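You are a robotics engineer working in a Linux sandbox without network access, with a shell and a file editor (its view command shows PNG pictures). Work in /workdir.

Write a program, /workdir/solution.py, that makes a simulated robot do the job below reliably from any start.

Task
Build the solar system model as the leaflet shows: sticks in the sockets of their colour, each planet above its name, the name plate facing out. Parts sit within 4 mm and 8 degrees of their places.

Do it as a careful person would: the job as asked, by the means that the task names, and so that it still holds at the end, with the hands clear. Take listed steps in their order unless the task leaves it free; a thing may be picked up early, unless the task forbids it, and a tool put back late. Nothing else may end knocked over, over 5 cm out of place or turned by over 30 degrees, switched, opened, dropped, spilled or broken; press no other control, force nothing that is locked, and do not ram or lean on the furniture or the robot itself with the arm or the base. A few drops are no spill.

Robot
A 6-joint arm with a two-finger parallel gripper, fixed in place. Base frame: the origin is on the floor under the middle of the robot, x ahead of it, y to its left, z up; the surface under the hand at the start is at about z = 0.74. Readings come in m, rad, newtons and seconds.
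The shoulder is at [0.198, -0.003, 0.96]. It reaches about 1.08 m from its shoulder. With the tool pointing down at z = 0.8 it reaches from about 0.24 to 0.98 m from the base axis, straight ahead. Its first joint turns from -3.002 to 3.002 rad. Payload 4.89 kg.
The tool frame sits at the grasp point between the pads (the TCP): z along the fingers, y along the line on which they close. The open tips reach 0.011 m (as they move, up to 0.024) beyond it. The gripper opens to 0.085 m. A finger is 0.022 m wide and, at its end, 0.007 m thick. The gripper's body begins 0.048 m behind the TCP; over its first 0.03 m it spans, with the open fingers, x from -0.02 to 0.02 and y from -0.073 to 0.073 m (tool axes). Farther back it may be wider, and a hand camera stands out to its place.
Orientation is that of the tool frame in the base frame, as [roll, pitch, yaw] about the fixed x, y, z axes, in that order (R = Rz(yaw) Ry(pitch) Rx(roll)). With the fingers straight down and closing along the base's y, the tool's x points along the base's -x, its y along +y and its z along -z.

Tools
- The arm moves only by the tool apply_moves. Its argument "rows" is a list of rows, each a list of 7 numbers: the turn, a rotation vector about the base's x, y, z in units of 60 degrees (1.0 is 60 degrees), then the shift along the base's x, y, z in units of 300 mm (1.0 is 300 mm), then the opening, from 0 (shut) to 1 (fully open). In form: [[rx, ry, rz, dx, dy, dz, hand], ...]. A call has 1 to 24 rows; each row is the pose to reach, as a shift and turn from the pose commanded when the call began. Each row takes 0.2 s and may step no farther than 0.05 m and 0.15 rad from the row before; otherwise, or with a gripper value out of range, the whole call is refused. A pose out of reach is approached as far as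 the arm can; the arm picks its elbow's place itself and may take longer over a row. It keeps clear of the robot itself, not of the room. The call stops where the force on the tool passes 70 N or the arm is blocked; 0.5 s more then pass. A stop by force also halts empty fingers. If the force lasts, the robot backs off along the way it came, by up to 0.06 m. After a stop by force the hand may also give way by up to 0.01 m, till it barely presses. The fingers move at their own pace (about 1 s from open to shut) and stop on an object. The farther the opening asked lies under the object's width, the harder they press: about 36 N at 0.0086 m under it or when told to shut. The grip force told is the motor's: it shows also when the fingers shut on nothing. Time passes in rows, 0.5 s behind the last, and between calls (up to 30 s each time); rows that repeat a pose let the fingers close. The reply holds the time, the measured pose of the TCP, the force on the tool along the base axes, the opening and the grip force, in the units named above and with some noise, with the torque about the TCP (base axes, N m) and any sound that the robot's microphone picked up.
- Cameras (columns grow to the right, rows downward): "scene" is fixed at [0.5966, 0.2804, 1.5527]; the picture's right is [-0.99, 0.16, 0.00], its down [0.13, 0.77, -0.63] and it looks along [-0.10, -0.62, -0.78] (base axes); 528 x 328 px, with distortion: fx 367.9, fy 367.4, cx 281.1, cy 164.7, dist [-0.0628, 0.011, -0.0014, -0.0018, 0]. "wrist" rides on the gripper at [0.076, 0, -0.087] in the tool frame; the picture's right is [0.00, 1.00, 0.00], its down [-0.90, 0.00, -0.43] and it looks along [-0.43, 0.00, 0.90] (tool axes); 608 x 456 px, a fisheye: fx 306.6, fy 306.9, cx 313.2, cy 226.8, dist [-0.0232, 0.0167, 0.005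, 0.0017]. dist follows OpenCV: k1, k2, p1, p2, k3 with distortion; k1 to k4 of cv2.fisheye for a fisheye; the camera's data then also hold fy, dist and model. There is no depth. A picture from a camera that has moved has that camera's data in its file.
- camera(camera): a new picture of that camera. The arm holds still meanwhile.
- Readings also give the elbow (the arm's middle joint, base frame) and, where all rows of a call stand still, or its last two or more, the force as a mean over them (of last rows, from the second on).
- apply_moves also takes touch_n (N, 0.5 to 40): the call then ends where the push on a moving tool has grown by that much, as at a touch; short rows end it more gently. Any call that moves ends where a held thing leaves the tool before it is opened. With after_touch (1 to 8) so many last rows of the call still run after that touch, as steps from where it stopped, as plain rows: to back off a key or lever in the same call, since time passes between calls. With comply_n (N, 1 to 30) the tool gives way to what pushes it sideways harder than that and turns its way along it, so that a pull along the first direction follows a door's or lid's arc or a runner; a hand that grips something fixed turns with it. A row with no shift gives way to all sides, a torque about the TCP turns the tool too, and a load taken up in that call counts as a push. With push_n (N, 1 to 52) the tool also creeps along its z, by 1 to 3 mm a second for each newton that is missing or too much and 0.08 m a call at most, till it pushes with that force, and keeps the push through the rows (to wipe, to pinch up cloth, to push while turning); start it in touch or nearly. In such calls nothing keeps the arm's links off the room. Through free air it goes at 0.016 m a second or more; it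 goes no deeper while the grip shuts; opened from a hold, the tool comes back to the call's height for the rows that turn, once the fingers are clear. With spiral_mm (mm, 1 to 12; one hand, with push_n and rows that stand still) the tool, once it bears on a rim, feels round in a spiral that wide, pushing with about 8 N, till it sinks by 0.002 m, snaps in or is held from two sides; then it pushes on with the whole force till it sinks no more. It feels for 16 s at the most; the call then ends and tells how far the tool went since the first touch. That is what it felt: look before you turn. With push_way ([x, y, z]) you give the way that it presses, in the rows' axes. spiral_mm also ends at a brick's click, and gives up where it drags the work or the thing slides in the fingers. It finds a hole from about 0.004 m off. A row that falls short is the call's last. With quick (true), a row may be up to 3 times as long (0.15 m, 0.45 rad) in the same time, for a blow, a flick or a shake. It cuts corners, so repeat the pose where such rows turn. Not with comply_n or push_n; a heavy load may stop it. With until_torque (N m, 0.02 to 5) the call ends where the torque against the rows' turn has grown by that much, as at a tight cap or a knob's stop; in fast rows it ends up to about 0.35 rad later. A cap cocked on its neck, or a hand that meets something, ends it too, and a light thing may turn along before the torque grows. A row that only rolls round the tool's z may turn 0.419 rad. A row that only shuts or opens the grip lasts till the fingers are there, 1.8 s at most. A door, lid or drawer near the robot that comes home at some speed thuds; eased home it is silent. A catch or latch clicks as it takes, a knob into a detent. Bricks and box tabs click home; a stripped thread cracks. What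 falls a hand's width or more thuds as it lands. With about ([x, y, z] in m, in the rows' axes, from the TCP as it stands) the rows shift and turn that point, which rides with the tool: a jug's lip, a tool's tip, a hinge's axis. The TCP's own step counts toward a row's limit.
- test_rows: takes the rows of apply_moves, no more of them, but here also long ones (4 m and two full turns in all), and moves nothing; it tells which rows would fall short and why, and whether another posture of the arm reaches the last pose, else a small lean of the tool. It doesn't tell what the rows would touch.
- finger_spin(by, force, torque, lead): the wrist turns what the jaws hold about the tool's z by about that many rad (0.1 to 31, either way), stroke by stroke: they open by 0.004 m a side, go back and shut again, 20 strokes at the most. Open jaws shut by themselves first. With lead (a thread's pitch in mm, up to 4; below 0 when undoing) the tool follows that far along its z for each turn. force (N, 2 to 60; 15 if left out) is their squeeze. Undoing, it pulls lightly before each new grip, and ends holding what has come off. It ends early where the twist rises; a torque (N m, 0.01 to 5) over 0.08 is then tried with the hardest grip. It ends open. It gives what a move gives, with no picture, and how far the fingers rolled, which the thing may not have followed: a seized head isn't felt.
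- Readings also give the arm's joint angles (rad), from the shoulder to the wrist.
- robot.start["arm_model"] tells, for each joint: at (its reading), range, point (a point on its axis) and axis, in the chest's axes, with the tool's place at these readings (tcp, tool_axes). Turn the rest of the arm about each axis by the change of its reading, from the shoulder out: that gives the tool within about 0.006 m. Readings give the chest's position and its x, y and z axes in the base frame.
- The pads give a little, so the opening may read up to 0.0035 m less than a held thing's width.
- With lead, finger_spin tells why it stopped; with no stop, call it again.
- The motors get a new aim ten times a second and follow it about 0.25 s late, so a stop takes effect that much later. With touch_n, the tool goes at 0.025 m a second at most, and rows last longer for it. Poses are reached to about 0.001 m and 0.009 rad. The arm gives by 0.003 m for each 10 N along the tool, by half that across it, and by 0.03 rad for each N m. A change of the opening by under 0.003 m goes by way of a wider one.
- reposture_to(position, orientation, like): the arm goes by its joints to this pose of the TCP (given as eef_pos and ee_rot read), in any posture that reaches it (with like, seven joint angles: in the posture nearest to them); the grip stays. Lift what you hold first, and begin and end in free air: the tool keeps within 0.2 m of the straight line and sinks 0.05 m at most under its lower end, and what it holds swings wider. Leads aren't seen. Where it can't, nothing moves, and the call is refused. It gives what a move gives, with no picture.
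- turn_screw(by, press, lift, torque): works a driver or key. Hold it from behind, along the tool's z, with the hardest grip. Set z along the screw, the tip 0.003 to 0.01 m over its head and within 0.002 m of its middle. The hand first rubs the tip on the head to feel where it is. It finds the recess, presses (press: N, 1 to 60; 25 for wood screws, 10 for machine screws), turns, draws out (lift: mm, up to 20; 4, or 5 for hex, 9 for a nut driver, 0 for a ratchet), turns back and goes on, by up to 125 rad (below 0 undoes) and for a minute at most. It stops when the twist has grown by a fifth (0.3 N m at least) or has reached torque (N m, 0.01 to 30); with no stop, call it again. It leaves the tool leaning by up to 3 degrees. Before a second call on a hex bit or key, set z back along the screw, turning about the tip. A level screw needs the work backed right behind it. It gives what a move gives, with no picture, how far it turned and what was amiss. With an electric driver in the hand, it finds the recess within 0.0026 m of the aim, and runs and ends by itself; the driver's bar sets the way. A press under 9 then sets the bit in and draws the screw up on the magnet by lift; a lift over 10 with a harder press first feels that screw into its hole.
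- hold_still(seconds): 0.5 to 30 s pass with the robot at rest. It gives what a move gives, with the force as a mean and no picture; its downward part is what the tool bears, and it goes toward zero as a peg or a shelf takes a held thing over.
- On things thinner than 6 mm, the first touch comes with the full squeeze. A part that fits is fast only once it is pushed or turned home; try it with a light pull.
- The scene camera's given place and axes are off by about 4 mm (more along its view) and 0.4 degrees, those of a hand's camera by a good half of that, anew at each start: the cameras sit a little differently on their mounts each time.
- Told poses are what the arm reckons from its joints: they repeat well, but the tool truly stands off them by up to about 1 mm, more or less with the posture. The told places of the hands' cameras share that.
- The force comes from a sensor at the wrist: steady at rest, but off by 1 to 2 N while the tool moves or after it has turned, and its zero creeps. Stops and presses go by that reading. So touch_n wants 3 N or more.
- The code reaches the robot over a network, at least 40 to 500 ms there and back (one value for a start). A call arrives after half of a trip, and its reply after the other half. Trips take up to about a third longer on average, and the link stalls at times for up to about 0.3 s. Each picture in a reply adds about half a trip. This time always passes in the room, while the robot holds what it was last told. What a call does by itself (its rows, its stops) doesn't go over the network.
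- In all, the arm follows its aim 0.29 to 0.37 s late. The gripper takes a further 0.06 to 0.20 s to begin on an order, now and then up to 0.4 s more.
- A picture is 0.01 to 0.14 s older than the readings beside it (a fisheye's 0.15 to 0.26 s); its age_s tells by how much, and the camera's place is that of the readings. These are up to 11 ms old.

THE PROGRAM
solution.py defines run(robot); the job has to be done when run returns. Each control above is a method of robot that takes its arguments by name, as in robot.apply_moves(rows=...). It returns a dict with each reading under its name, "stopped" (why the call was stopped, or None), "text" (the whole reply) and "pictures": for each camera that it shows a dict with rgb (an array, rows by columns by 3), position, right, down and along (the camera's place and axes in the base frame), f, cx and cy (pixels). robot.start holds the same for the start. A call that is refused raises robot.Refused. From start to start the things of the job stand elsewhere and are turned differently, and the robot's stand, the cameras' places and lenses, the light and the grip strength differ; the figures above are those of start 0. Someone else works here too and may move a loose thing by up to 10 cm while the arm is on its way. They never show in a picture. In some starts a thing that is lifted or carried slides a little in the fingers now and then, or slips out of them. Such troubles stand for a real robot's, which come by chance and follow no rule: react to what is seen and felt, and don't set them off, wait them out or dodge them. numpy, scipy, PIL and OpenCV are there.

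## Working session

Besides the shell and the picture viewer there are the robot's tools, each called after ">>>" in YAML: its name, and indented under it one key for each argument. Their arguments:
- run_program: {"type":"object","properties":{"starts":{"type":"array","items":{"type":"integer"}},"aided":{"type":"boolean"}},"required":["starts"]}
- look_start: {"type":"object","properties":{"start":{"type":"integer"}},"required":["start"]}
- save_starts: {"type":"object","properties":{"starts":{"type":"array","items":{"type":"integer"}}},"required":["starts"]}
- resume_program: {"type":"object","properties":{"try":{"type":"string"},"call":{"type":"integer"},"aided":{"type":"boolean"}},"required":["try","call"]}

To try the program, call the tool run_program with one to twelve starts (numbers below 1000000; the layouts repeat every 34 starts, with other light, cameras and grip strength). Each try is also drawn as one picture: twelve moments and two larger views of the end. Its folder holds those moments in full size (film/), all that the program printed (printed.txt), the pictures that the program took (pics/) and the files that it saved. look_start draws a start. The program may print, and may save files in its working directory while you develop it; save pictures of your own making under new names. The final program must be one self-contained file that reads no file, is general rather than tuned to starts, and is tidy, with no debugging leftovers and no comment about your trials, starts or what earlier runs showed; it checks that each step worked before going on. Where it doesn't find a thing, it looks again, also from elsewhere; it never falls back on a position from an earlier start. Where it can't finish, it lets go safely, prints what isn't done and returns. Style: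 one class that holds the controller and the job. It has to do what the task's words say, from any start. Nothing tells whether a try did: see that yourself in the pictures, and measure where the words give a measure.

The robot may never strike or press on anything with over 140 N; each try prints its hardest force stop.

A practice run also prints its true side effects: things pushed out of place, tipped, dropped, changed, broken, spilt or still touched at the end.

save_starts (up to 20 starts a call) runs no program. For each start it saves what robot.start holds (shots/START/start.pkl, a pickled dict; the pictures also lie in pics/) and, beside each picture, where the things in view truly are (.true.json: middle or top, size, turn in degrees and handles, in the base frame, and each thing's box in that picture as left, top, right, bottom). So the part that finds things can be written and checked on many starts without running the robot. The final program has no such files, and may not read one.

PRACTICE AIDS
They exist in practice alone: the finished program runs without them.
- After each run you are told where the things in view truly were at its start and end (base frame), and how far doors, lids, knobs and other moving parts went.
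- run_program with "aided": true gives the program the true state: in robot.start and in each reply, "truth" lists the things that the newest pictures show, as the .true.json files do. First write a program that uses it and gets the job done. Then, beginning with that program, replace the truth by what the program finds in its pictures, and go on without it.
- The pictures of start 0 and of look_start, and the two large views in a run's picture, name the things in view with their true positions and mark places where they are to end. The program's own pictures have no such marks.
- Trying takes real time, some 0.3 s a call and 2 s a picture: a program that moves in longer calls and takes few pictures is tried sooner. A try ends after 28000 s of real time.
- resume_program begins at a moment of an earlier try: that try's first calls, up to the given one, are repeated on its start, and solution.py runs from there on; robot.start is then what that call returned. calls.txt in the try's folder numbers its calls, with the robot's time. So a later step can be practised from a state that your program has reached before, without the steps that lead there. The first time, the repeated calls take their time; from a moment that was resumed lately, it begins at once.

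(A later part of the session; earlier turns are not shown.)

```bash
cd /workdir && cat src/50_survey.py src/60_parts.py
```

```text
    # ------------------------------------------------------------------ the things on the table

    def thing_marks(self, name):
        """The pattern of colours by which a thing is found."""
        def rim(size, z, count=8):
            return self.polygon(self.corners(*size, z), count)[:, :3]

        def circle(centre, radius, count):
            return self.arc(np.array(centre, float), UP, radius, count)[:, :3]

        if name == "base":
            marks = [("navy", 1, circle([0, 0, DISC_Z], 0.123, 24)), ("navy", -1, circle([0, 0, DISC_Z], 0.152, 24))]
            return marks + [(colour, 0.25, np.array([self.socket_spot(n, RIM_Z - 0.004) for n in SOCKETS if SOCKETS[n][2] == colour]))
                            for colour in ("red", "yellow", "green", "blue")]
        if name == "leaflet":
            sheet = [("paper", 0.25, self.leaflet_spots(np.linspace(-0.2, 0.2, 9), up)) for up in (0.008, 0.285)]
            sheet += [("paper", 0.25, self.leaflet_spots([-0.11, 0.02, 0.06, 0.18], 0.045))]
            discs = [("navy", 0.4, self.leaflet_spots([-0.06, -0.03, 0.10, 0.125], 0.035)),
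                     ("navy", 0.4, self.leaflet_spots([-0.18, -0.15, -0.09, 0.0, 0.08, 0.16], 0.205))]
            return sheet + discs + [("table", 0.3, np.column_stack([np.linspace(-0.2, 0.2, 9), np.full((9, 2), (-0.015, TABLE_Z))]))]
        size = np.array(SIZES[name])
        if name == "table":
            return [("table", weight, rim(size + grown, TABLE_Z, 14)) for weight, grown in ((0.5, -0.3), (1.5, -0.04), (-2.5, 0.04), (-1, 0.2))]
        if name == "bin":
            return [("paper", 0.6, rim(size - 0.02, BIN_Z)), ("table", -0.4, rim(size - 0.02, BIN_Z)),
                    ("paper", -0.3, rim(size + 0.05, BIN_Z)), ("cloth", 0.6, rim(size / 3, 0.81, 3))]
        marks = [("wood", 1, rim(size - 0.02, BOARD_Z)), ("wood", -1, rim(size + 0.02, BOARD_Z))]
        if name == "tray":
            return marks + [("cream", 0.25, circle([0, PEDESTAL_Y, 0.76], 0.025, 10))]
        return marks + [(colour, 0.15, np.array([[x, y, 0.785] for c, x, y in CUPS if c == colour]))
                        for colour in ("red", "yellow", "green", "blue")]

    def thing_outline(self, name, pose, eye):
        if name == "base":
            pieces = [(self.arc(self.place_in(pose, [0, 0, DISC_Z]), UP, DISC_RADIUS, 100), "navy")]
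            filled = [part.seat for part in self.parts if part.done]
            rims = []
            for socket in SOCKETS:
                top, extra = self.place_in(pose, self.socket_spot(socket, RIM_Z)), 0.002 * (socket == "Sun")
                if socket in filled:
                    rims.append(self.rod_outline(top - 0.02 * UP, top, 0.009 + 1.5 * extra, eye, 5, (False, False)))
                else:
                    rims += [self.arc(top, UP, 0.0051 + extra, 12), self.arc(top, UP, 0.009 + 1.5 * extra, 10, top - eye, 1.4)]
            return pieces + [(np.vstack(rims), None)]
        if name == "leaflet":
            corners = self.leaflet_spots(np.array([-1, 1, 1, -1]) * LEAFLET_WIDTH / 2, np.array([0, 0, 1, 1]) * LEAFLET_HEIGHT)
            return [(self.polygon(self.place_in(pose, corners), 25), "paper")]
        z, colour = dict(table=(TABLE_Z, "table"), bin=(BIN_Z, "paper")).get(name, (BOARD_Z, "wood"))
        return [(self.polygon(self.place_in(pose, self.corners(*SIZES[name], z)), 25), colour)]

    def fit_thing(self, name, views, pose, reach):
        return self.fit(views, lambda x, eye: self.thing_outline(name, x, eye), pose, [0.01, 0.01, 0.05, 0.0003], reach)

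    def find_thing(self, name, views, centre, span, yaws=np.radians(np.arange(0, 360, 4))):
        """Searches for a thing around a place, first coarsely, and notes its pose. Tells whether it was found."""
        marks = self.thing_marks(name)
        (pose, _), = self.search(views, marks, centre, span, yaws, 0.02 if name == "table" else 0.01)
        (pose, score), = self.search(views, marks, pose, 0.024, pose[2] + np.radians(np.arange(-8, 8.1, 1)), 0.004)
        fit = self.fit_thing(name, views, pose, 0.008)
        self.note("find", name, fit.values, score, fit.share)
        if score < 0.35:
            return False
        self.things[name] = fit.values
        return True

    def bearing(self, spot):
        return np.arctan2(*(spot[:2] - self.arm.hub[:2])[::-1])

    def view_from_above(self, spot):
        """A picture of a spot from high up, as near over it as the arm reaches."""
        heading, distance = self.bearing(spot), np.linalg.norm(spot[:2] - self.arm.hub[:2])
        for radius in np.clip(distance + 0.03, (0.36, 0.45, 0.45), (0.8, 0.72, 0.6)):
            position = np.append(self.arm.hub[:2] + radius * self.spin(heading)[:2, 0], OVERVIEW_Z)
            if self.travel(position, self.downward(heading, np.clip(2.2 * (distance + 0.03 - radius), 0, 0.5) - 0.2)):
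                break
        return self.look()

    def overview(self):
        """Pictures of the whole table top."""
        spots = [(-0.33, -0.15, 0), (-0.02, -0.22, 0), (0.15, 0.02, 0), (0.44, 0.06, 0), (0.4, -0.22, 0)]
        spots = self.place_in(self.things["table"], spots)
        if np.linalg.norm(spots[-1, :2] - self.position[:2]) < np.linalg.norm(spots[0, :2] - self.position[:2]):
            spots = spots[::-1]
        return [self.view_from_above(spot) for spot in spots]

    def table_tint(self, views):
        """The colour that the table around the base has in these views."""
        spots = self.arc(self.place_in(self.things["base"], [0, 0, TABLE_Z]), UP, DISC_RADIUS + 0.03, 300)[:, :3]
        seen = [self.project(view, spots) for view in views]
        tints = np.vstack([self.sample(view.chroma, pixels)[self.sample(view.free, pixels) > 0.9]
                           for view, pixels in zip(views, seen)])
        tint = np.array(TABLE_TINT)
        for reach in (0.15, 0.1, 0.06, 0.04):
            near = np.linalg.norm(tints - tint, axis=1) < reach
            tint = np.median(tints[near], 0) if near.sum() > 10 else tint
        return tint.astype(np.float32)

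    def balance_colours(self, views):
        """Takes the table's colour in the hand camera as the reference for all others, and matches the scene camera to it."""
        self.tint = self.table_tint([view for view in views if view.on_hand])
        for view in views:
            view.chroma += 0 if view.on_hand else self.tint - self.table_tint([view])
            view.maps.clear()

    def calibrate(self):
        """Looks at the base with the hand turned several ways, which tells how the camera sits on the hand."""
        centre = self.place_in(self.things["base"], [0, 0, 0.88])
        away = self.bearing(centre) - 0.25
        views = []
        for turn, pitch, rise in ((2.6, 0, 0), (1.3, 0, 0.04), (0, 0, 0), (0, -0.4, 0.08), (-1.3, 0, 0), (-2.6, 0, 0.04)):
            axes = self.downward(away + turn, pitch)
            if self.travel(centre + rise * UP - 0.01 * axes[:, 0], axes):
                views.append(self.look())
        if len(views) < 3:
            return False
        self.balance_colours(views)
        spread = [0.005, 0.005, 0.02, 0.0004] + [0.003] * 3 + [0.005] * 3
        fit = self.fit(views, lambda x, eye: self.thing_outline("base", x, eye),
                       np.append(self.things["base"], self.mount), spread, 0.005, with_mount=True)
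        self.note("calibrate", fit.values, fit.share, self.tint)
        if fit.share < 0.6:
            return False
        self.things["base"], self.mount = fit.values[:4], fit.values[4:]
        return True

    def survey(self):
        """Finds the table, the base and the other large things. Gives pictures of the whole table, or None."""
        self.rise()
        views = [self.look("scene"), self.look()]
        for bearing in (None, -0.6, 0.4, -1.5, 1.3):
            if bearing is not None:
                views.append(self.view_from_above(self.arm.hub + 0.55 * self.spin(bearing)[:, 0]))
            if self.find_thing("base", views, np.array([0.45, 0.0]), 0.75):
                break
        else:
            return None
        base = self.things["base"]
        views.append(self.view_from_above(base))
        if not self.find_thing("base", views[-1:], base, 0.15):
            return None
        self.balance_colours(views)
        if not self.find_thing("table", views, base, 0.45, np.radians(np.arange(0, 180, 3))):
            return None
        if self.local("table", self.arm.hub)[1] > 0:
            self.things["table"][2] += np.pi
        views = self.overview()
        self.find_thing("table", views, self.things["table"], 0.1, self.things["table"][2:3])
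        table = self.things["table"]
        if not all([self.find_thing(name, views, table, 0.6) for name in ("base", "rack", "tray", "leaflet")]):
            return None
        self.find_thing("bin", views, table, 0.6, table[2] + np.radians([-8, -4, 0, 4, 8, 82, 86, 90, 94, 98]))
        if not self.calibrate():
            return None
        for view in views:
            view.maps.clear()
        for name in ("rack", "tray", "leaflet"):
            self.things[name] = self.fit_thing(name, views, self.things[name], 0.004).values
        return views


    # ------------------------------------------------------------------ finding and measuring the parts

    def list_parts(self):
        """The parts in the order of the leaflet. Those that the kit keeps in a holder are expected there."""
        cups = {colour: [(x, y) for c, x, y in CUPS if c == colour] for colour in STICKS}
        rack, tray = self.things["rack"], self.things["tray"]

        def part(kind, name, colour, seat, radius, half, centre=None, axes=np.eye(3)):
            return Bag(kind=kind, name=name, colour=colour, seat=seat, radius=radius, half=half, centre=centre, axes=axes,
                       views=[], not_at=[], kept=centre is not None, doubted=False, done=False)

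        def stick(seat):
            colour = SOCKETS[seat][2]
            radius, length = STICKS[colour]
            centre = self.place_in(rack, [*cups[colour].pop(), BOARD_Z + length / 2])
            return part("stick", f"{colour} stick of {seat}", colour, seat, radius, length / 2, centre)

        def ball(seat):
            colour, radius, _ = BALLS[seat]
            return part("ball", seat, colour, seat, radius, np.sqrt(radius ** 2 - FLAT_RADIUS ** 2))

        planets = ("Mars", "Mercury", "Earth", "Venus", "Saturn", "Jupiter", "Neptune", "Uranus")
        ring = part("ring", "ring", "cream", "Saturn", RING_OUTER, RING_THICKNESS / 2, self.place_in(tray, [0, PEDESTAL_Y, 0.7585]))
        plate = part("plate", "name plate", "white", None, PLATE[0] / 2, PLATE[2] / 2,
                     self.place_in(rack, [0, HOLDER_Y, BOARD_Z + PLATE[2] / 2]), self.spin(rack[2]))
        return [*map(stick, planets), *map(ball, planets), ring, stick("Sun"), ball("Sun"), plate]

    def part_outline(self, part, centre, axes, eye):
        axis = axes[:, 2]
        if part.kind == "stick":
            half = (part.half - STICK_BEVEL) * axis
            outline = self.rod_outline(centre - half, centre + half, 0.95 * part.radius, eye, 20)
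            if self.is_held(part) and (eye - part.centre) @ part.axes[:, 2] > part.half + 0.01:
                outline = np.vstack([outline, self.arc(centre + half, -axis, 0.95 * part.radius, 8, eye - centre, 1.1)])
            return outline
        if part.kind == "plate":
            outline = self.box_outline(centre, axes, PLATE, np.where((eye - part.centre) @ part.axes > 0, 1, -1))
            if part.kept or part.done:
                outline[:, 6] = outline[:, 2] > centre[2] - 0.002
            return outline
        facing = axis if (eye - part.centre) @ part.axes[:, 2] > 0 else -axis
        if part.kind == "ring":
            far = centre - eye
            return np.vstack([self.arc(centre + part.half * facing, facing, RING_OUTER, 24, far, 1.5),
                              self.arc(centre - part.half * facing, facing, RING_OUTER, 24, -far, 1.5),
                              self.arc(centre + part.half * facing, -facing, RING_INNER, 16, -far, 1.5)])
        outline = self.ball_outline(centre, part.radius, eye)
        if part.name != "Saturn":
            return outline
        middle = centre - COLLAR_DROP * axis
        collar = self.arc(middle, facing, COLLAR_RADIUS, 48)
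        rays = self.unit(outline[:, :3] - eye)
        crossings = eye + rays * ((middle - eye) @ axis / (rays @ axis + 1e-9))[:, None]
        outline[:, 6] = np.linalg.norm(crossings - middle, axis=1) > COLLAR_RADIUS
        collar[:, 6] = self.in_sight(eye, 2 * collar[:, :3] - eye, np.array([[*centre, part.radius]]))
        return np.vstack([outline, collar])

    def best_shift(self, part, views, shift, frame, spheres):
        """The shift along the frame's axes, of about this size at most, that lays most of a part's outline on edges."""
        grid = np.array(list(product(*(np.arange(-count, count + 1) / 1000 for count in np.round(1500 * np.array(shift))))))
        scores = -0.5 * ((grid / shift) ** 2).sum(1)
        for view in views:
            outline = self.part_outline(part, part.centre, part.axes, self.camera_pose(view)[0])
            scores += self.edge_counts(view, outline, part.colour, grid @ frame.T, spheres)
        return grid[scores.argmax()]

    def fit_part(self, part, views, shift, turn=RIGID, reach=0.004, frame=np.eye(3), pivot=None):
        """A copy of the part, fitted to the views. It may shift along the frame's axes and turn about them by so much."""
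        pivot, turn = part.centre if pivot is None else pivot, RIGID if part.kind == "ball" else turn

        def pose(x):
            change = self.turn(frame @ x[3:])
            return pivot + change @ (part.centre - pivot) + frame @ x[:3], change @ part.axes

        spheres, start = self.obstacles(part.name), np.zeros(6)
        if self.held is not None and not self.is_held(part):
            spheres = np.vstack([spheres, self.part_spheres(self.in_hand())])
        apart = np.linalg.norm(spheres[:, :3] - part.centre, axis=1)
        spheres = spheres[(apart < 0.2) & (spheres[:, 2] > part.centre[2] - max(part.half, part.radius))]
        if part.kind == "ball" or self.is_held(part):
            start[:3], reach = self.best_shift(part, views, shift, frame, spheres), 0.0015
        fit = self.fit(views, lambda x, eye: [(self.part_outline(part, *pose(x), eye), part.colour)],
                       np.zeros(6), [*shift, *turn], reach, spheres, start=start)
        centre, axes = pose(fit.values)
        return self.altered(part, centre=centre, axes=axes, share=fit.share, contrast=fit.contrast)

    def part_patterns(self, part):
        """The ways in which a part may lie, lean or stand: (marks, height of its centre over the ground, axes, yaws to try)."""
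        radius, colour = part.radius, part.colour

        def circle(size, count=12, height=0.0):
            return self.arc(height * UP, UP, size, count)[:, :3]

        def rim(width, height):
            return self.polygon(self.corners(width, height, 0), 7)[:, [0, 2, 1]]

        if part.kind == "ball":
            inner, outer = circle(0.7 * radius, 12, radius), circle(radius + 0.007, 20, radius)
            marks = [(colour, 0.3, circle(0.35 * radius, 12, radius)), (colour, 0.7, inner), (colour, -1, outer),
                     ("foreign", 0.2, inner), ("foreign", -0.3, outer)]
            return [(marks, radius - 0.0005, np.eye(3), [0])]
        if part.kind == "ring":
            inner, outer = circle(0.025, 20), np.vstack([circle(0.035, 20), circle(0.013)])
        elif part.kind == "plate":
            inner, outer = rim(0.06, 0.024), rim(0.08, 0.044)
        else:
            inner = np.linspace(-0.9, 0.9, 9)[:, None] * part.half * UP
            outer = np.vstack([inner + [side * (radius + 0.006), 0, 0] for side in (1, -1)] + [inner[::8] * 1.3] * 2)
        patterns = []
        for tilt in np.radians([0, 25, 47, 68, 90]):
            axes = self.turn([tilt, 0, 0])
            height = self.height_of(part, axes)
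            marks = [(colour, weight, spots @ axes.T + height * UP) for weight, spots in ((1, inner), (-1, outer))]
            patterns.append((marks, height, axes, np.radians(np.arange(0, 360, 8))))
        return patterns

    def height_of(self, part, axes):
        """How high a part's centre is over its lowest point."""
        spheres = self.part_spheres(self.altered(part, centre=np.zeros(3), axes=axes))
        return (spheres[:, 3] - spheres[:, 2]).max()

    def unexplained(self, view, part):
        """The view without the other parts, the sockets, the leaflet and the bin."""
        spheres = self.obstacles(part.name, "rack", "tray")
        spheres = spheres[np.abs(spheres[:, 2] + spheres[:, 3] - DISC_Z) > 1e-3 + abs(self.things["base"][3])]
        eye, frame = self.camera_pose(view)
        spheres = spheres[self.unit(spheres[:, :3] - eye) @ frame[:, 2] > 0.3]
        sizes = 1.1 * view.lens["f"] * spheres[:, 3] / np.linalg.norm(spheres[:, :3] - eye, axis=1) + 1
        free = view.free.copy()
        for (u, v), size in zip(self.project(view, spheres[:, :3]), sizes):
            cv2.circle(free, (round(u), round(v)), round(size), 0, -1)
        return self.altered(view, free=free)

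    def peg_at(self, spot):
        """The top of the tray's peg at this spot, or None."""
        pegs = self.place_in(self.things["tray"], [(x, y, PEG_Z) for x, y in PEGS])
        return next((peg for peg in pegs if np.linalg.norm(peg[:2] - spot[:2]) < 0.009), None)

    def on_cups(self, ball):
        """The centres that a ball would have on each of the rack's cups."""
        heights = {colour: CUP_Z + np.sqrt(ball.radius ** 2 - (radius + 0.0007) ** 2) for colour, (radius, _) in STICKS.items()}
        return self.place_in(self.things["rack"], [(x, y, heights[colour]) for colour, x, y in CUPS])

    def resting_centre(self, part, spot, height):
        """Where the centre of a part at this spot lies: at this height over the ground, or on a peg or a cup."""
        lying = np.append(spot[:2], self.ground(spot[:3]) + height)
        if part.kind != "ball":
            return lying
        if (peg := self.peg_at(spot)) is not None:
            return peg + (part.half - BALLS[part.name][2]) * UP
        return next((centre for centre in self.on_cups(part) if np.linalg.norm(centre[:2] - spot[:2]) < 0.009), lying)

    def find_part(self, part, views, centre, span, least=0.15):
        """Searches the views for a part around a place and notes the likeliest pose. Tells whether there was one."""
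        def allowed(places):
            free = self.inside("table", places) > 0.015
            for name in self.things.keys() & {"leaflet", "bin"}:
                free &= self.inside(name, places) < -0.004
            for spot in part.not_at:
                free &= np.linalg.norm(places[..., :2] - spot[:2], axis=-1) > 0.015
            return free

        masked, best = [self.unexplained(view, part) for view in views], None
        for marks, height, axes, yaws in self.part_patterns(part):
            for pose, score in self.search(masked, marks, centre, span, yaws, 0.004, 4, allowed):
                if score > 0.12:
                    guess = self.altered(part, centre=self.resting_centre(part, pose, height), axes=self.spin(pose[2]) @ axes)
                    near = sorted(views, key=lambda view: np.linalg.norm(self.camera_pose(view)[0] - guess.centre))[:3]
                    found = self.fit_part(guess, near, (0.005, 0.005, 0.001 if part.kind == "ball" else 0.003), (0.1,) * 3, 0.006)
                    found.merit = found.share * (score + max(found.contrast, 0))
                    self.note("   candidate", part.name, found.centre, score, found.share, found.contrast, found.merit)
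                    if best is None or found.merit > best.merit:
                        best = found
        if best is None or best.merit < least:
            return False
        part.centre, part.axes = best.centre, best.axes
        return True
```

```bash
cd /workdir && cat src/62_axis.py src/65_study.py src/90_job.py
```

```text
    # ------------------------------------------------------------------ which way round a part lies

    @staticmethod
    def directions(count):
        """Directions spread evenly over the sphere, from the top down."""
        z, angle = 1 - (2 * np.arange(count) + 1) / count, np.pi * (3 - 5 ** 0.5) * np.arange(count)
        return np.column_stack([np.sqrt(1 - z * z) * np.cos(angle), np.sqrt(1 - z * z) * np.sin(angle), z])

    def surface(self, view, part, spots, normals):
        """The light and colour at spots on a part, and how squarely the view shows each (0 if it is hidden)."""
        eye, pixels = self.camera_pose(view)[0], self.project(view, spots)
        facing = np.maximum((self.unit(eye - spots) * normals).sum(-1), 0) * (self.sample(view.free, pixels) > 0.9)
        spheres, ray = self.obstacles(part.name), self.unit(part.centre - eye)
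        spheres = spheres[np.linalg.norm(np.cross(spheres[:, :3] - eye, ray), axis=1) < spheres[:, 3] + 1.2 * part.radius]
        facing[facing > 0] *= self.in_sight(eye, spots[facing > 0], spheres + [0, 0, 0, 0.001])
        return self.sample(view.light, pixels), self.sample(view.chroma, pixels) - self.tint, facing

    def pole_marks(self, part, views, poles):
        """For directions from a ball's centre: how much it looks like the hole there, like a white cap, and how well it is seen."""
        first = self.unit(np.cross(poles, [0.31, 0.9, 0.3]))
        angles = np.arange(8)[:, None] * np.pi / 4
        around = np.cos(angles) * first[:, None] + np.sin(angles) * np.cross(poles, first)[:, None]
        bore, poles = STICKS[SOCKETS[part.name][2]][0], poles[:, None]
        wide = min((bore + 0.004) / part.radius, 0.75)
        normals = wide * around + np.sqrt(1 - wide ** 2) * poles
        inner = part.centre + part.half * poles + bore * around * np.tile([[0.3], [0.75]], (4, 1))
        hole, cap, shown = 0.0, 0.0, 0.0
        for view in views:
            light, chroma, facing = self.surface(view, part, inner, poles)
            light_around, chroma_around, facing_around = self.surface(view, part, part.centre + part.radius * normals, normals)
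            visible = facing_around > 0.2
            weight = np.maximum(facing.min(1) - 0.25, 0) * (visible.sum(1) > 3)
            darker = light_around - light.mean(1, keepdims=True)
            change = np.linalg.norm(chroma_around - chroma.mean(1, keepdims=True), axis=2)
            bare = np.clip(2 + 8 * chroma[..., 0].mean(1), 0, 1)[:, None]
            for_hole = np.sort(np.where(visible, darker + bare * np.minimum(change, 0.5), 9), axis=1)[:, 1]
            for_cap = np.exp(-(np.linalg.norm(chroma[:, ::2] - COLOURS["white"], axis=2).mean(1) / 0.25) ** 2)
            for_cap *= np.sort(np.where(visible, change * (darker < 0), 9), axis=1)[:, 1] > 0.3
            hole, cap, shown = hole + weight * for_hole, cap + weight * for_cap, shown + weight
        return hole / (shown + 0.1), cap / (shown + 0.1), shown

    def band_axis(self, part, views):
        """The upper pole of a ball's painted bands, and the share of the pattern on it that they explain."""
        normals, patterns = [], []
        for view in views:
            spots = self.directions(5000)
            light, chroma, facing = self.surface(view, part, part.centre + part.radius * spots, spots)
            spots, values = spots[facing > 0.4], np.column_stack([light, 1.5 * chroma])[facing > 0.4]
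            if len(spots) > 200:
                x, y, z = spots.T
                smooth = np.column_stack([x ** a * y ** b * z ** c for a in range(5) for b in range(5 - a) for c in range(5 - a - b)])
                values = values - smooth @ np.linalg.lstsq(smooth, values, rcond=1e-4)[0]
                normals.append(spots)
                patterns.append(np.clip(values / values.std(), -2.5, 2.5))
        if not normals:
            return UP, 0.0
        normals, patterns = np.vstack(normals), np.vstack(patterns)

        def explained(axis):
            zones = (np.arccos(np.clip(normals @ axis, -1, 1)) / 0.06).astype(int)
            return sum((np.bincount(zones, values) ** 2 / (np.bincount(zones) + 20)).sum() for values in patterns.T)

        axis = max(self.directions(1600)[:800], key=explained)
        axis = max(self.unit(axis + 0.06 * self.directions(60) * np.linspace(0.2, 1, 3)[:, None, None]).reshape(-1, 3), key=explained)
        return axis * np.sign(axis[2]), explained(axis) / (patterns ** 2).sum()

    def ball_axis(self, part, views):
        """The direction from a ball's hole to its top, and whether the views leave no doubt of it."""
        if self.peg_at(part.centre) is not None:
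            return UP, True
        poles = self.directions(3000)[:2300]
        hole, cap, shown = self.pole_marks(part, views, poles)
        pole, share = self.band_axis(part, views) if part.name in BANDED else (UP, 0.0)
        self.note("    marks", hole.max(), -poles[hole.argmax()], cap.max(), poles[cap.argmax()], share, pole)
        if share > 0.2:
            ends = [(end, poles @ end > np.cos(0.17)) for end in (pole, -pole) if end[2] > -0.45]
            for end, near in ends:
                if hole[near].max() > 0.55:
                    return -end, True
            for end, near in ends:
                if shown[near].min() > 0.35 and hole[near].max() < 0.4:
                    return end, True
            return pole, False
        if part.name == "Earth" and cap.max() > 0.55:
            return poles[cap.argmax()], True
        if hole.max() > 0.62:
            return -poles[hole.argmax()], True
        if len(views) == 1:
            return part.axes[:, 2], False
        over_flat = part.centre[2] - self.ground(part.centre) - part.half
        if over_flat < max(0.55 * (part.radius - part.half), 0.0012) and not part.doubted:
            return UP, False
        hidden = shown + 0.05 * poles @ part.axes[:, 2] + 9 * (np.abs(poles[:, 2] + 0.4) > 0.03)
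        return -poles[hidden.argmin()], False

    def plate_axes(self, part, views):
        """The plate's axes with its text upright on the face toward -y; if no text shows, it is on a face that is not seen."""
        strip = np.array([(x, -PLATE[1] / 2, z) for x in np.linspace(-0.025, 0.025, 40) for z in (0.0045, 0.006, 0.0075)])
        ways = sorted((part.axes * signs for signs in ((1, 1, 1), (-1, -1, 1), (-1, 1, -1), (1, -1, -1))), key=lambda axes: axes[2, 2] < -0.5)
        inks = np.full(4, 0.1)
        for number, axes in enumerate(ways):
            seen = [self.surface(view, part, part.centre + strip @ axes.T, -axes[:, 1]) for view in views]
            inks[number] = max((light[facing > 0.3].std() for light, _, facing in seen if (facing > 0.3).mean() > 0.6), default=0.1)
        self.note("    ink", inks)
        return ways[inks.argmax()]

    @staticmethod
    def is_seen(fitted):
        return fitted.share > 0.35 and fitted.contrast > 0.05 and fitted.share + fitted.contrast > 0.7

    def is_glimpsed(self, fitted):
        """Whether a fit at least hints at the part, as it may in the hand's shadow."""
        return self.is_seen(fitted) or fitted.share > 0.25 and fitted.contrast > 0.12

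    def look_at(self, part, headings, pitch, slant):
        """A close picture of a part, which lies at this slant from the fingers' direction; None if there is no room."""
        others, options = self.obstacles(part.name), []
        boxes = self.hand_boxes(FULL_GAP)
        for rank, distance in enumerate((0.165, 0.19, 0.22, 0.26, 0.31)):
            for heading in headings:
                for cost, tilt in ((0, pitch), (1.5, pitch - 0.25), (2, pitch + 0.2)):
                    axes = self.downward(heading, tilt)
                    eye = part.centre - distance * axes @ [-np.sin(slant), 0, np.cos(slant)]
                    option = Bag(position=eye - axes @ CAMERA, axes=axes, gap=FULL_GAP, boxes=boxes, cost=cost + 0.4 * rank)
                    if self.headroom(option.position, axes, boxes) > 0.018 and self.in_sight(eye, part.centre[None], others)[0]:
                        options.append(option)
        return self.go_over(self.ranked(options, self.obstacles(), 0.012, 0.02), 0) and self.look()

    def fit_resting(self, part, views):
        """Fits a ball at the height where it would rest, unless the views clearly show it at another."""
        resting = self.altered(part, centre=self.resting_centre(part, part.centre, (part.radius + part.half) / 2))
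        fitted = self.fit_part(resting, views, (0.005, 0.005, 0.001))
        if fitted.share > 0.75 or len(views) == 1:
            return fitted
        free = self.fit_part(part, views, (0.005, 0.005, 0.005))
        return free if free.share > fitted.share + 0.15 else fitted

    def refit(self, part, views):
        """Brings a ball's pose up to date from the views. Gives the fit, and whether the ball's top is known."""
        fitted = self.fit_resting(part, views)
        for _ in range(3 if part.name == "Saturn" else 1):
            axis, sure = self.ball_axis(fitted, views)
            fitted.axes = self.settled(part, axis)
            fitted = self.fit_resting(fitted, views)
        self.note("  refit", part.name, len(views), fitted.centre, fitted.axes[:, 2], sure, fitted.share, fitted.contrast)
        if self.is_glimpsed(fitted):
            part.centre, part.axes = fitted.centre, fitted.axes
        return fitted, sure

    def settled(self, part, axis):
        """The axes of a ball that is left with its top this way: it drops on to its flat foot if that is nearly down."""
        return self.swing(UP, UP if axis[2] > part.half / part.radius else axis)

    def carve(self, part, views):
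        """A copy of the part, posed along the space that all the views show in its colour."""
        step, size = 0.0025, max(part.half, part.radius)
        points = np.array([self.plane(part.centre, int(size / step) + 10, step, z) for z in TABLE_Z + np.arange(0.001, 0.03 + 2 * size, step)])
        total, weights = 0.4 * np.log(0.1), 0.4
        for view in views:
            pixels = self.project(view, points.reshape(len(points), -1, 3))
            weight = self.sample(self.unexplained(view, part).free, pixels)
            total, weights = total + weight * np.log(0.05 + self.sample(self.likeness(view, part.colour), pixels)), weights + weight
        solid = np.exp(total / weights).reshape(points.shape[:3]) * (points[..., 2] > self.ground(points))
        inside = solid >= 0.5 * solid.max()
        lumps = ndimage.label(ndimage.binary_dilation(inside, iterations=3))[0][inside]
        spots = points[inside][lumps == np.bincount(lumps).argmax()]
        thin, _, long = np.linalg.eigh((spots - spots.mean(0)).T @ (spots - spots.mean(0)))[1].T
        axes = dict(stick=(thin, np.cross(long, thin), long), ring=(long, np.cross(thin, long), thin))
        axes = np.column_stack(axes.get(part.kind, (long, thin, np.cross(long, thin))))
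        return self.altered(part, centre=np.percentile(spots @ axes, [3, 97], axis=0).mean(0) @ axes.T, axes=axes)

    def footed(self, part):
        """A steep stick, slid along itself until its foot is on the ground; any other part as it is."""
        axis = part.axes[:, 2] * np.sign(part.axes[2, 2])
        if part.kind != "stick" or axis[2] < 0.8:
            return part
        foot = part.centre - part.half * axis
        return self.altered(part, centre=part.centre - axis * (foot[2] - self.ground(foot) - 0.001) / axis[2])

    def study_ball(self, part, views):
        """Adds pictures from the sides until it is plain where the ball's hole is. Tells whether the ball is seen."""
        fitted = self.refit(part, views)[0]
        if not self.is_glimpsed(fitted) and self.find_part(part, views, part.centre, 0.12):
            fitted = self.refit(part, views)[0]
        if self.is_glimpsed(fitted):
            for view in self.side_views(part, part.axes[:, 2] * (-1 if part.name in BANDED and part.axes[2, 2] > 0 else 1)):
                views.append(view)
                fitted, sure = self.refit(part, views)
                if sure and self.is_seen(fitted) and fitted.share > 0.6 or not self.is_glimpsed(fitted):
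                    break
        return self.is_seen(fitted)

    def study_shape(self, part, views):
        """Adds pictures from all sides and fits a stick, the ring or the plate to them. Tells whether it is seen."""
        views += self.side_views(part, part.axes[:, 1] + 0.5 * part.axes[:, 0])
        guesses = [part, self.fit_part(part, views[:1], (0.005, 0.005, 0.001), (0.01, 0.01, 0.1), 0.008), self.carve(part, views)]
        fits = [self.fit_part(self.footed(guess), views, (0.004,) * 3, (0.1,) * 3, reach)
                for guess, reach in zip(guesses, (0.003, 0.003, 0.007))]
        self.note("  shape", part.name, len(views), *[f"{f.centre} {f.axes[:, 2]} {f.share:.2f} {f.contrast:.2f} |" for f in fits])
        fitted = max(fits, key=lambda fit: fit.share + fit.contrast)
        fitted = self.fit_part(fitted, views, (0.002,) * 3, (0.05,) * 3, 0.002)
        if self.is_seen(fitted):
            part.centre, part.axes = fitted.centre, self.plate_axes(fitted, views) if part.kind == "plate" else fitted.axes
        return self.is_seen(fitted)

    def side_views(self, part, toward):
        """Pictures of a part from four sides, where there is room; the first looks this way unless that is steep."""
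        first = np.arctan2(toward[1], toward[0]) if np.hypot(*toward[:2]) > 0.5 else self.lean_and_heading(self.position, self.axes)[1]
        return filter(None, (self.look_at(part, first + np.radians([side, side - 20, side + 20]), 0.35, 0.65) for side in (0, 90, 180, 270)))

    def study(self, part):
        """Looks at a part from above and from the sides to tell exactly how it lies. Tells whether it is there."""
        expected, ball = part.centre, part.kind == "ball"
        views = [self.look_at(part, np.radians(np.arange(0, 360, 30)), 0, 0.3 if ball else 0.5) or self.view_from_above(expected)]
        if (self.study_ball if ball else self.study_shape)(part, views):
            part.views = views
            return True
        part.not_at = part.not_at[-4:] + [expected, part.centre]
        return False

    # ------------------------------------------------------------------ the job

    def move_thing(self, name, pose):
        """Notes a thing's new pose, and that the parts which it carries went with it."""
        old, self.things[name] = self.things[name], pose
        for part in self.parts:
            if part.done if name == "base" else part.kept and (part.kind == "ring") == (name == "tray"):
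                part.centre = self.place_in(pose, (part.centre - [old[0], old[1], old[3]]) @ self.spin(old[2]))
                part.axes = self.spin(pose[2] - old[2]) @ part.axes

    def follow_thing(self, name, views):
        """Looks for a thing near where it was, and notes its new pose if it has moved."""
        old = self.things[name]
        if self.find_thing(name, views, old, 0.15, old[2] + np.radians(np.arange(-40, 41, 4))):
            new, self.things[name] = self.things[name], old
            if np.linalg.norm((new - old)[:3] * [1, 1, 0.1]) > 0.002:
                self.move_thing(name, new)

    def look_again(self):
        """Goes over the table again and notes what has been moved. Gives the pictures."""
        views = self.overview()
        for name in ("base", "rack", "tray"):
            self.follow_thing(name, views)
        for part in self.parts:
            if part.kind == "ball" and not part.done and not self.is_held(part):
                if part.centre is None or not self.is_seen(self.fit_part(part, views, (0.002, 0.002, 0.001))):
                    self.find_part(part, views, self.things["table"], 0.62)
        return views

    def look_around(self, spot):
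        """Pictures of a spot from three sides, from just above everything."""
        return [self.look() for heading in self.bearing(spot) + np.radians([-120, 0, 120])
                if self.travel(np.append(spot[:2], 0.97), self.downward(heading))]

    def find_again(self, part):
        """Looks for a part that is not where it was thought to be, near there first."""
        last = self.things["base"] if part.centre is None else part.centre
        views = self.look_around(last) + self.look_again()
        if part.kept and self.is_seen(self.fit_part(part, views, (0.002, 0.002, 0.0005), (0.03,) * 3)):
            return True
        part.kept = False
        if self.find_part(part, views, last, 0.2, 0.4) or self.find_part(part, views, self.things["table"], 0.62):
            return True
        part.centre, part.not_at = None, []
        return False

    def is_in_place(self, part, views):
        """Whether a part is seen to sit in its place, in these views or else in new ones from other sides."""
        heading = self.lean_and_heading(self.position, self.axes)[1]
        seated = self.altered(part, centre=self.seat(part)[0], axes=self.spin(self.things["base"][2]), done=True)
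        for side in (None, 90, -90, 180):
            if side is not None:
                views = [self.look_at(seated, heading + np.radians([side, side - 30, side + 30]), 0.2, 0.65)]
            if any(views):
                fitted = self.fit_seated(seated, views)
                self.note("check", part.name, fitted.centre - seated.centre, fitted.axes[:, 2], fitted.share, fitted.contrast)
                if self.is_seen(fitted) and np.linalg.norm(fitted.centre - seated.centre) < 0.004 and fitted.axes[2, 2] > np.cos(0.12):
                    part.centre, part.axes = fitted.centre, fitted.axes
                    return True
        return False

    def install(self, part):
        """Brings one part to its place, turning it upright on the table first where it needs that."""
        known, failures = part.centre is not None, 0
        for _ in range(24):
            if part.done or failures > 8 or self.reading["clock"] > TIME_LIMIT:
                break
            if not known and not self.find_again(part):
                failures += 2
            elif not (part.kept and part.kind != "plate" or self.study(part)):
                known, failures = False, failures + 1
            elif not (self.clear_way(part) and self.pick(part)):
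                known, failures = not part.kept and failures % 2 == 0, failures + 1
            elif self.held.direct and self.insert(part):
                part.done = known = self.is_in_place(part, [self.look()])
                failures += 1
            elif self.still_holding():
                failures += self.held.direct
                part.doubted = self.held.direct and not part.doubted
                known = self.put_aside()
            else:
                known = False
                part.done = np.linalg.norm((part.centre - self.seat(part)[0])[:2]) < 0.008 and self.is_in_place(part, [])

    def clear_way(self, part):
        """Makes room for the hand: pushes a lying stick into the open or stands other parts aside. Tells whether it is still seen."""
        for _ in range(3):
            if any(self.usable_grips(part, self.grips(part))) or not self.nudge(part):
                break
            if not self.study(part):
                return False
        blockers = self.blockers(part)
        for other in blockers:
            self.note("clear away", other.name)
            if not (other.done or other.kept or self.study(other)):
                other.centre = None
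                continue
            if not self.pick(other):
                return False
            other.done = False
            if not self.put_aside():
                self.find_again(other)
        return not blockers or self.study(part)

    def put_aside(self):
        """Frees the hand by standing the held part on the table. Tells whether it was put down rather than lost."""
        for use_cups in (True, False, False):
            if self.still_holding() and self.set_down(use_cups):
                return True
            if not self.still_holding():
                return False
            self.rise()
        raise RuntimeError(f"there is no way to put down the {self.held.part.name}")

    def rise(self):
        self.slide(np.append(self.position[:2], max(self.position[2], OVERVIEW_Z)), step=0.03)

    def inspect(self):
        """Looks the model over from four sides and notes which parts sit in their places."""
        centre, views = self.place_in(self.things["base"], [0, 0, 0.95]), []
        for heading in self.bearing(centre) + np.radians([-135, -45, 45, 135]):
            axes = self.downward(heading, 0.15)
            if self.travel(centre - 0.1 * self.spin(heading)[:, 0], axes):
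                views.append(self.look())
        self.follow_thing("base", views or [self.view_from_above(centre)])
        for part in reversed(self.parts):
            hidden = part.kind == "stick" and any(other.done and self.support(other) is part for other in self.parts)
            if self.is_ready(part) and not hidden:
                part.done = self.is_in_place(part, views)

    def is_ready(self, part):
        """Whether what the part is to rest on is in place."""
        return self.support(part) is None or self.support(part).done

    def next_part(self, given_up):
        """The first part of the leaflet that is still missing and has its place ready."""
        return next((part for part in self.parts if self.is_ready(part) and not part.done and part.name not in given_up), None)

    def assemble(self):
        views = self.survey() or self.survey()
        if views is None:
            raise RuntimeError("the kit was not found on the table")
        self.parts = self.list_parts()
        for part in self.parts:
            if part.centre is None:
                self.find_part(part, views, self.things["table"], 0.62)
        for _ in range(3):
            given_up = set()
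            while part := self.next_part(given_up):
                self.install(part)
                if not part.done:
                    given_up.add(part.name)
            self.inspect()
            if all(part.done for part in self.parts):
                return

    def build(self):
        """Does the job, leaves the hand empty and high, and tells what is not done."""
        for step in (self.assemble, self.put_aside, self.rise):
            try:
                step()
            except (RuntimeError, self.robot.Refused) as trouble:
                print(f"Stopped: {trouble}")
        missing = [part.name for part in self.parts if not part.done] if self.parts else ["the whole model"]
        print("Not done: " + ", ".join(missing) if missing else "The model is complete.")

    def note(self, *what):
        pass
```

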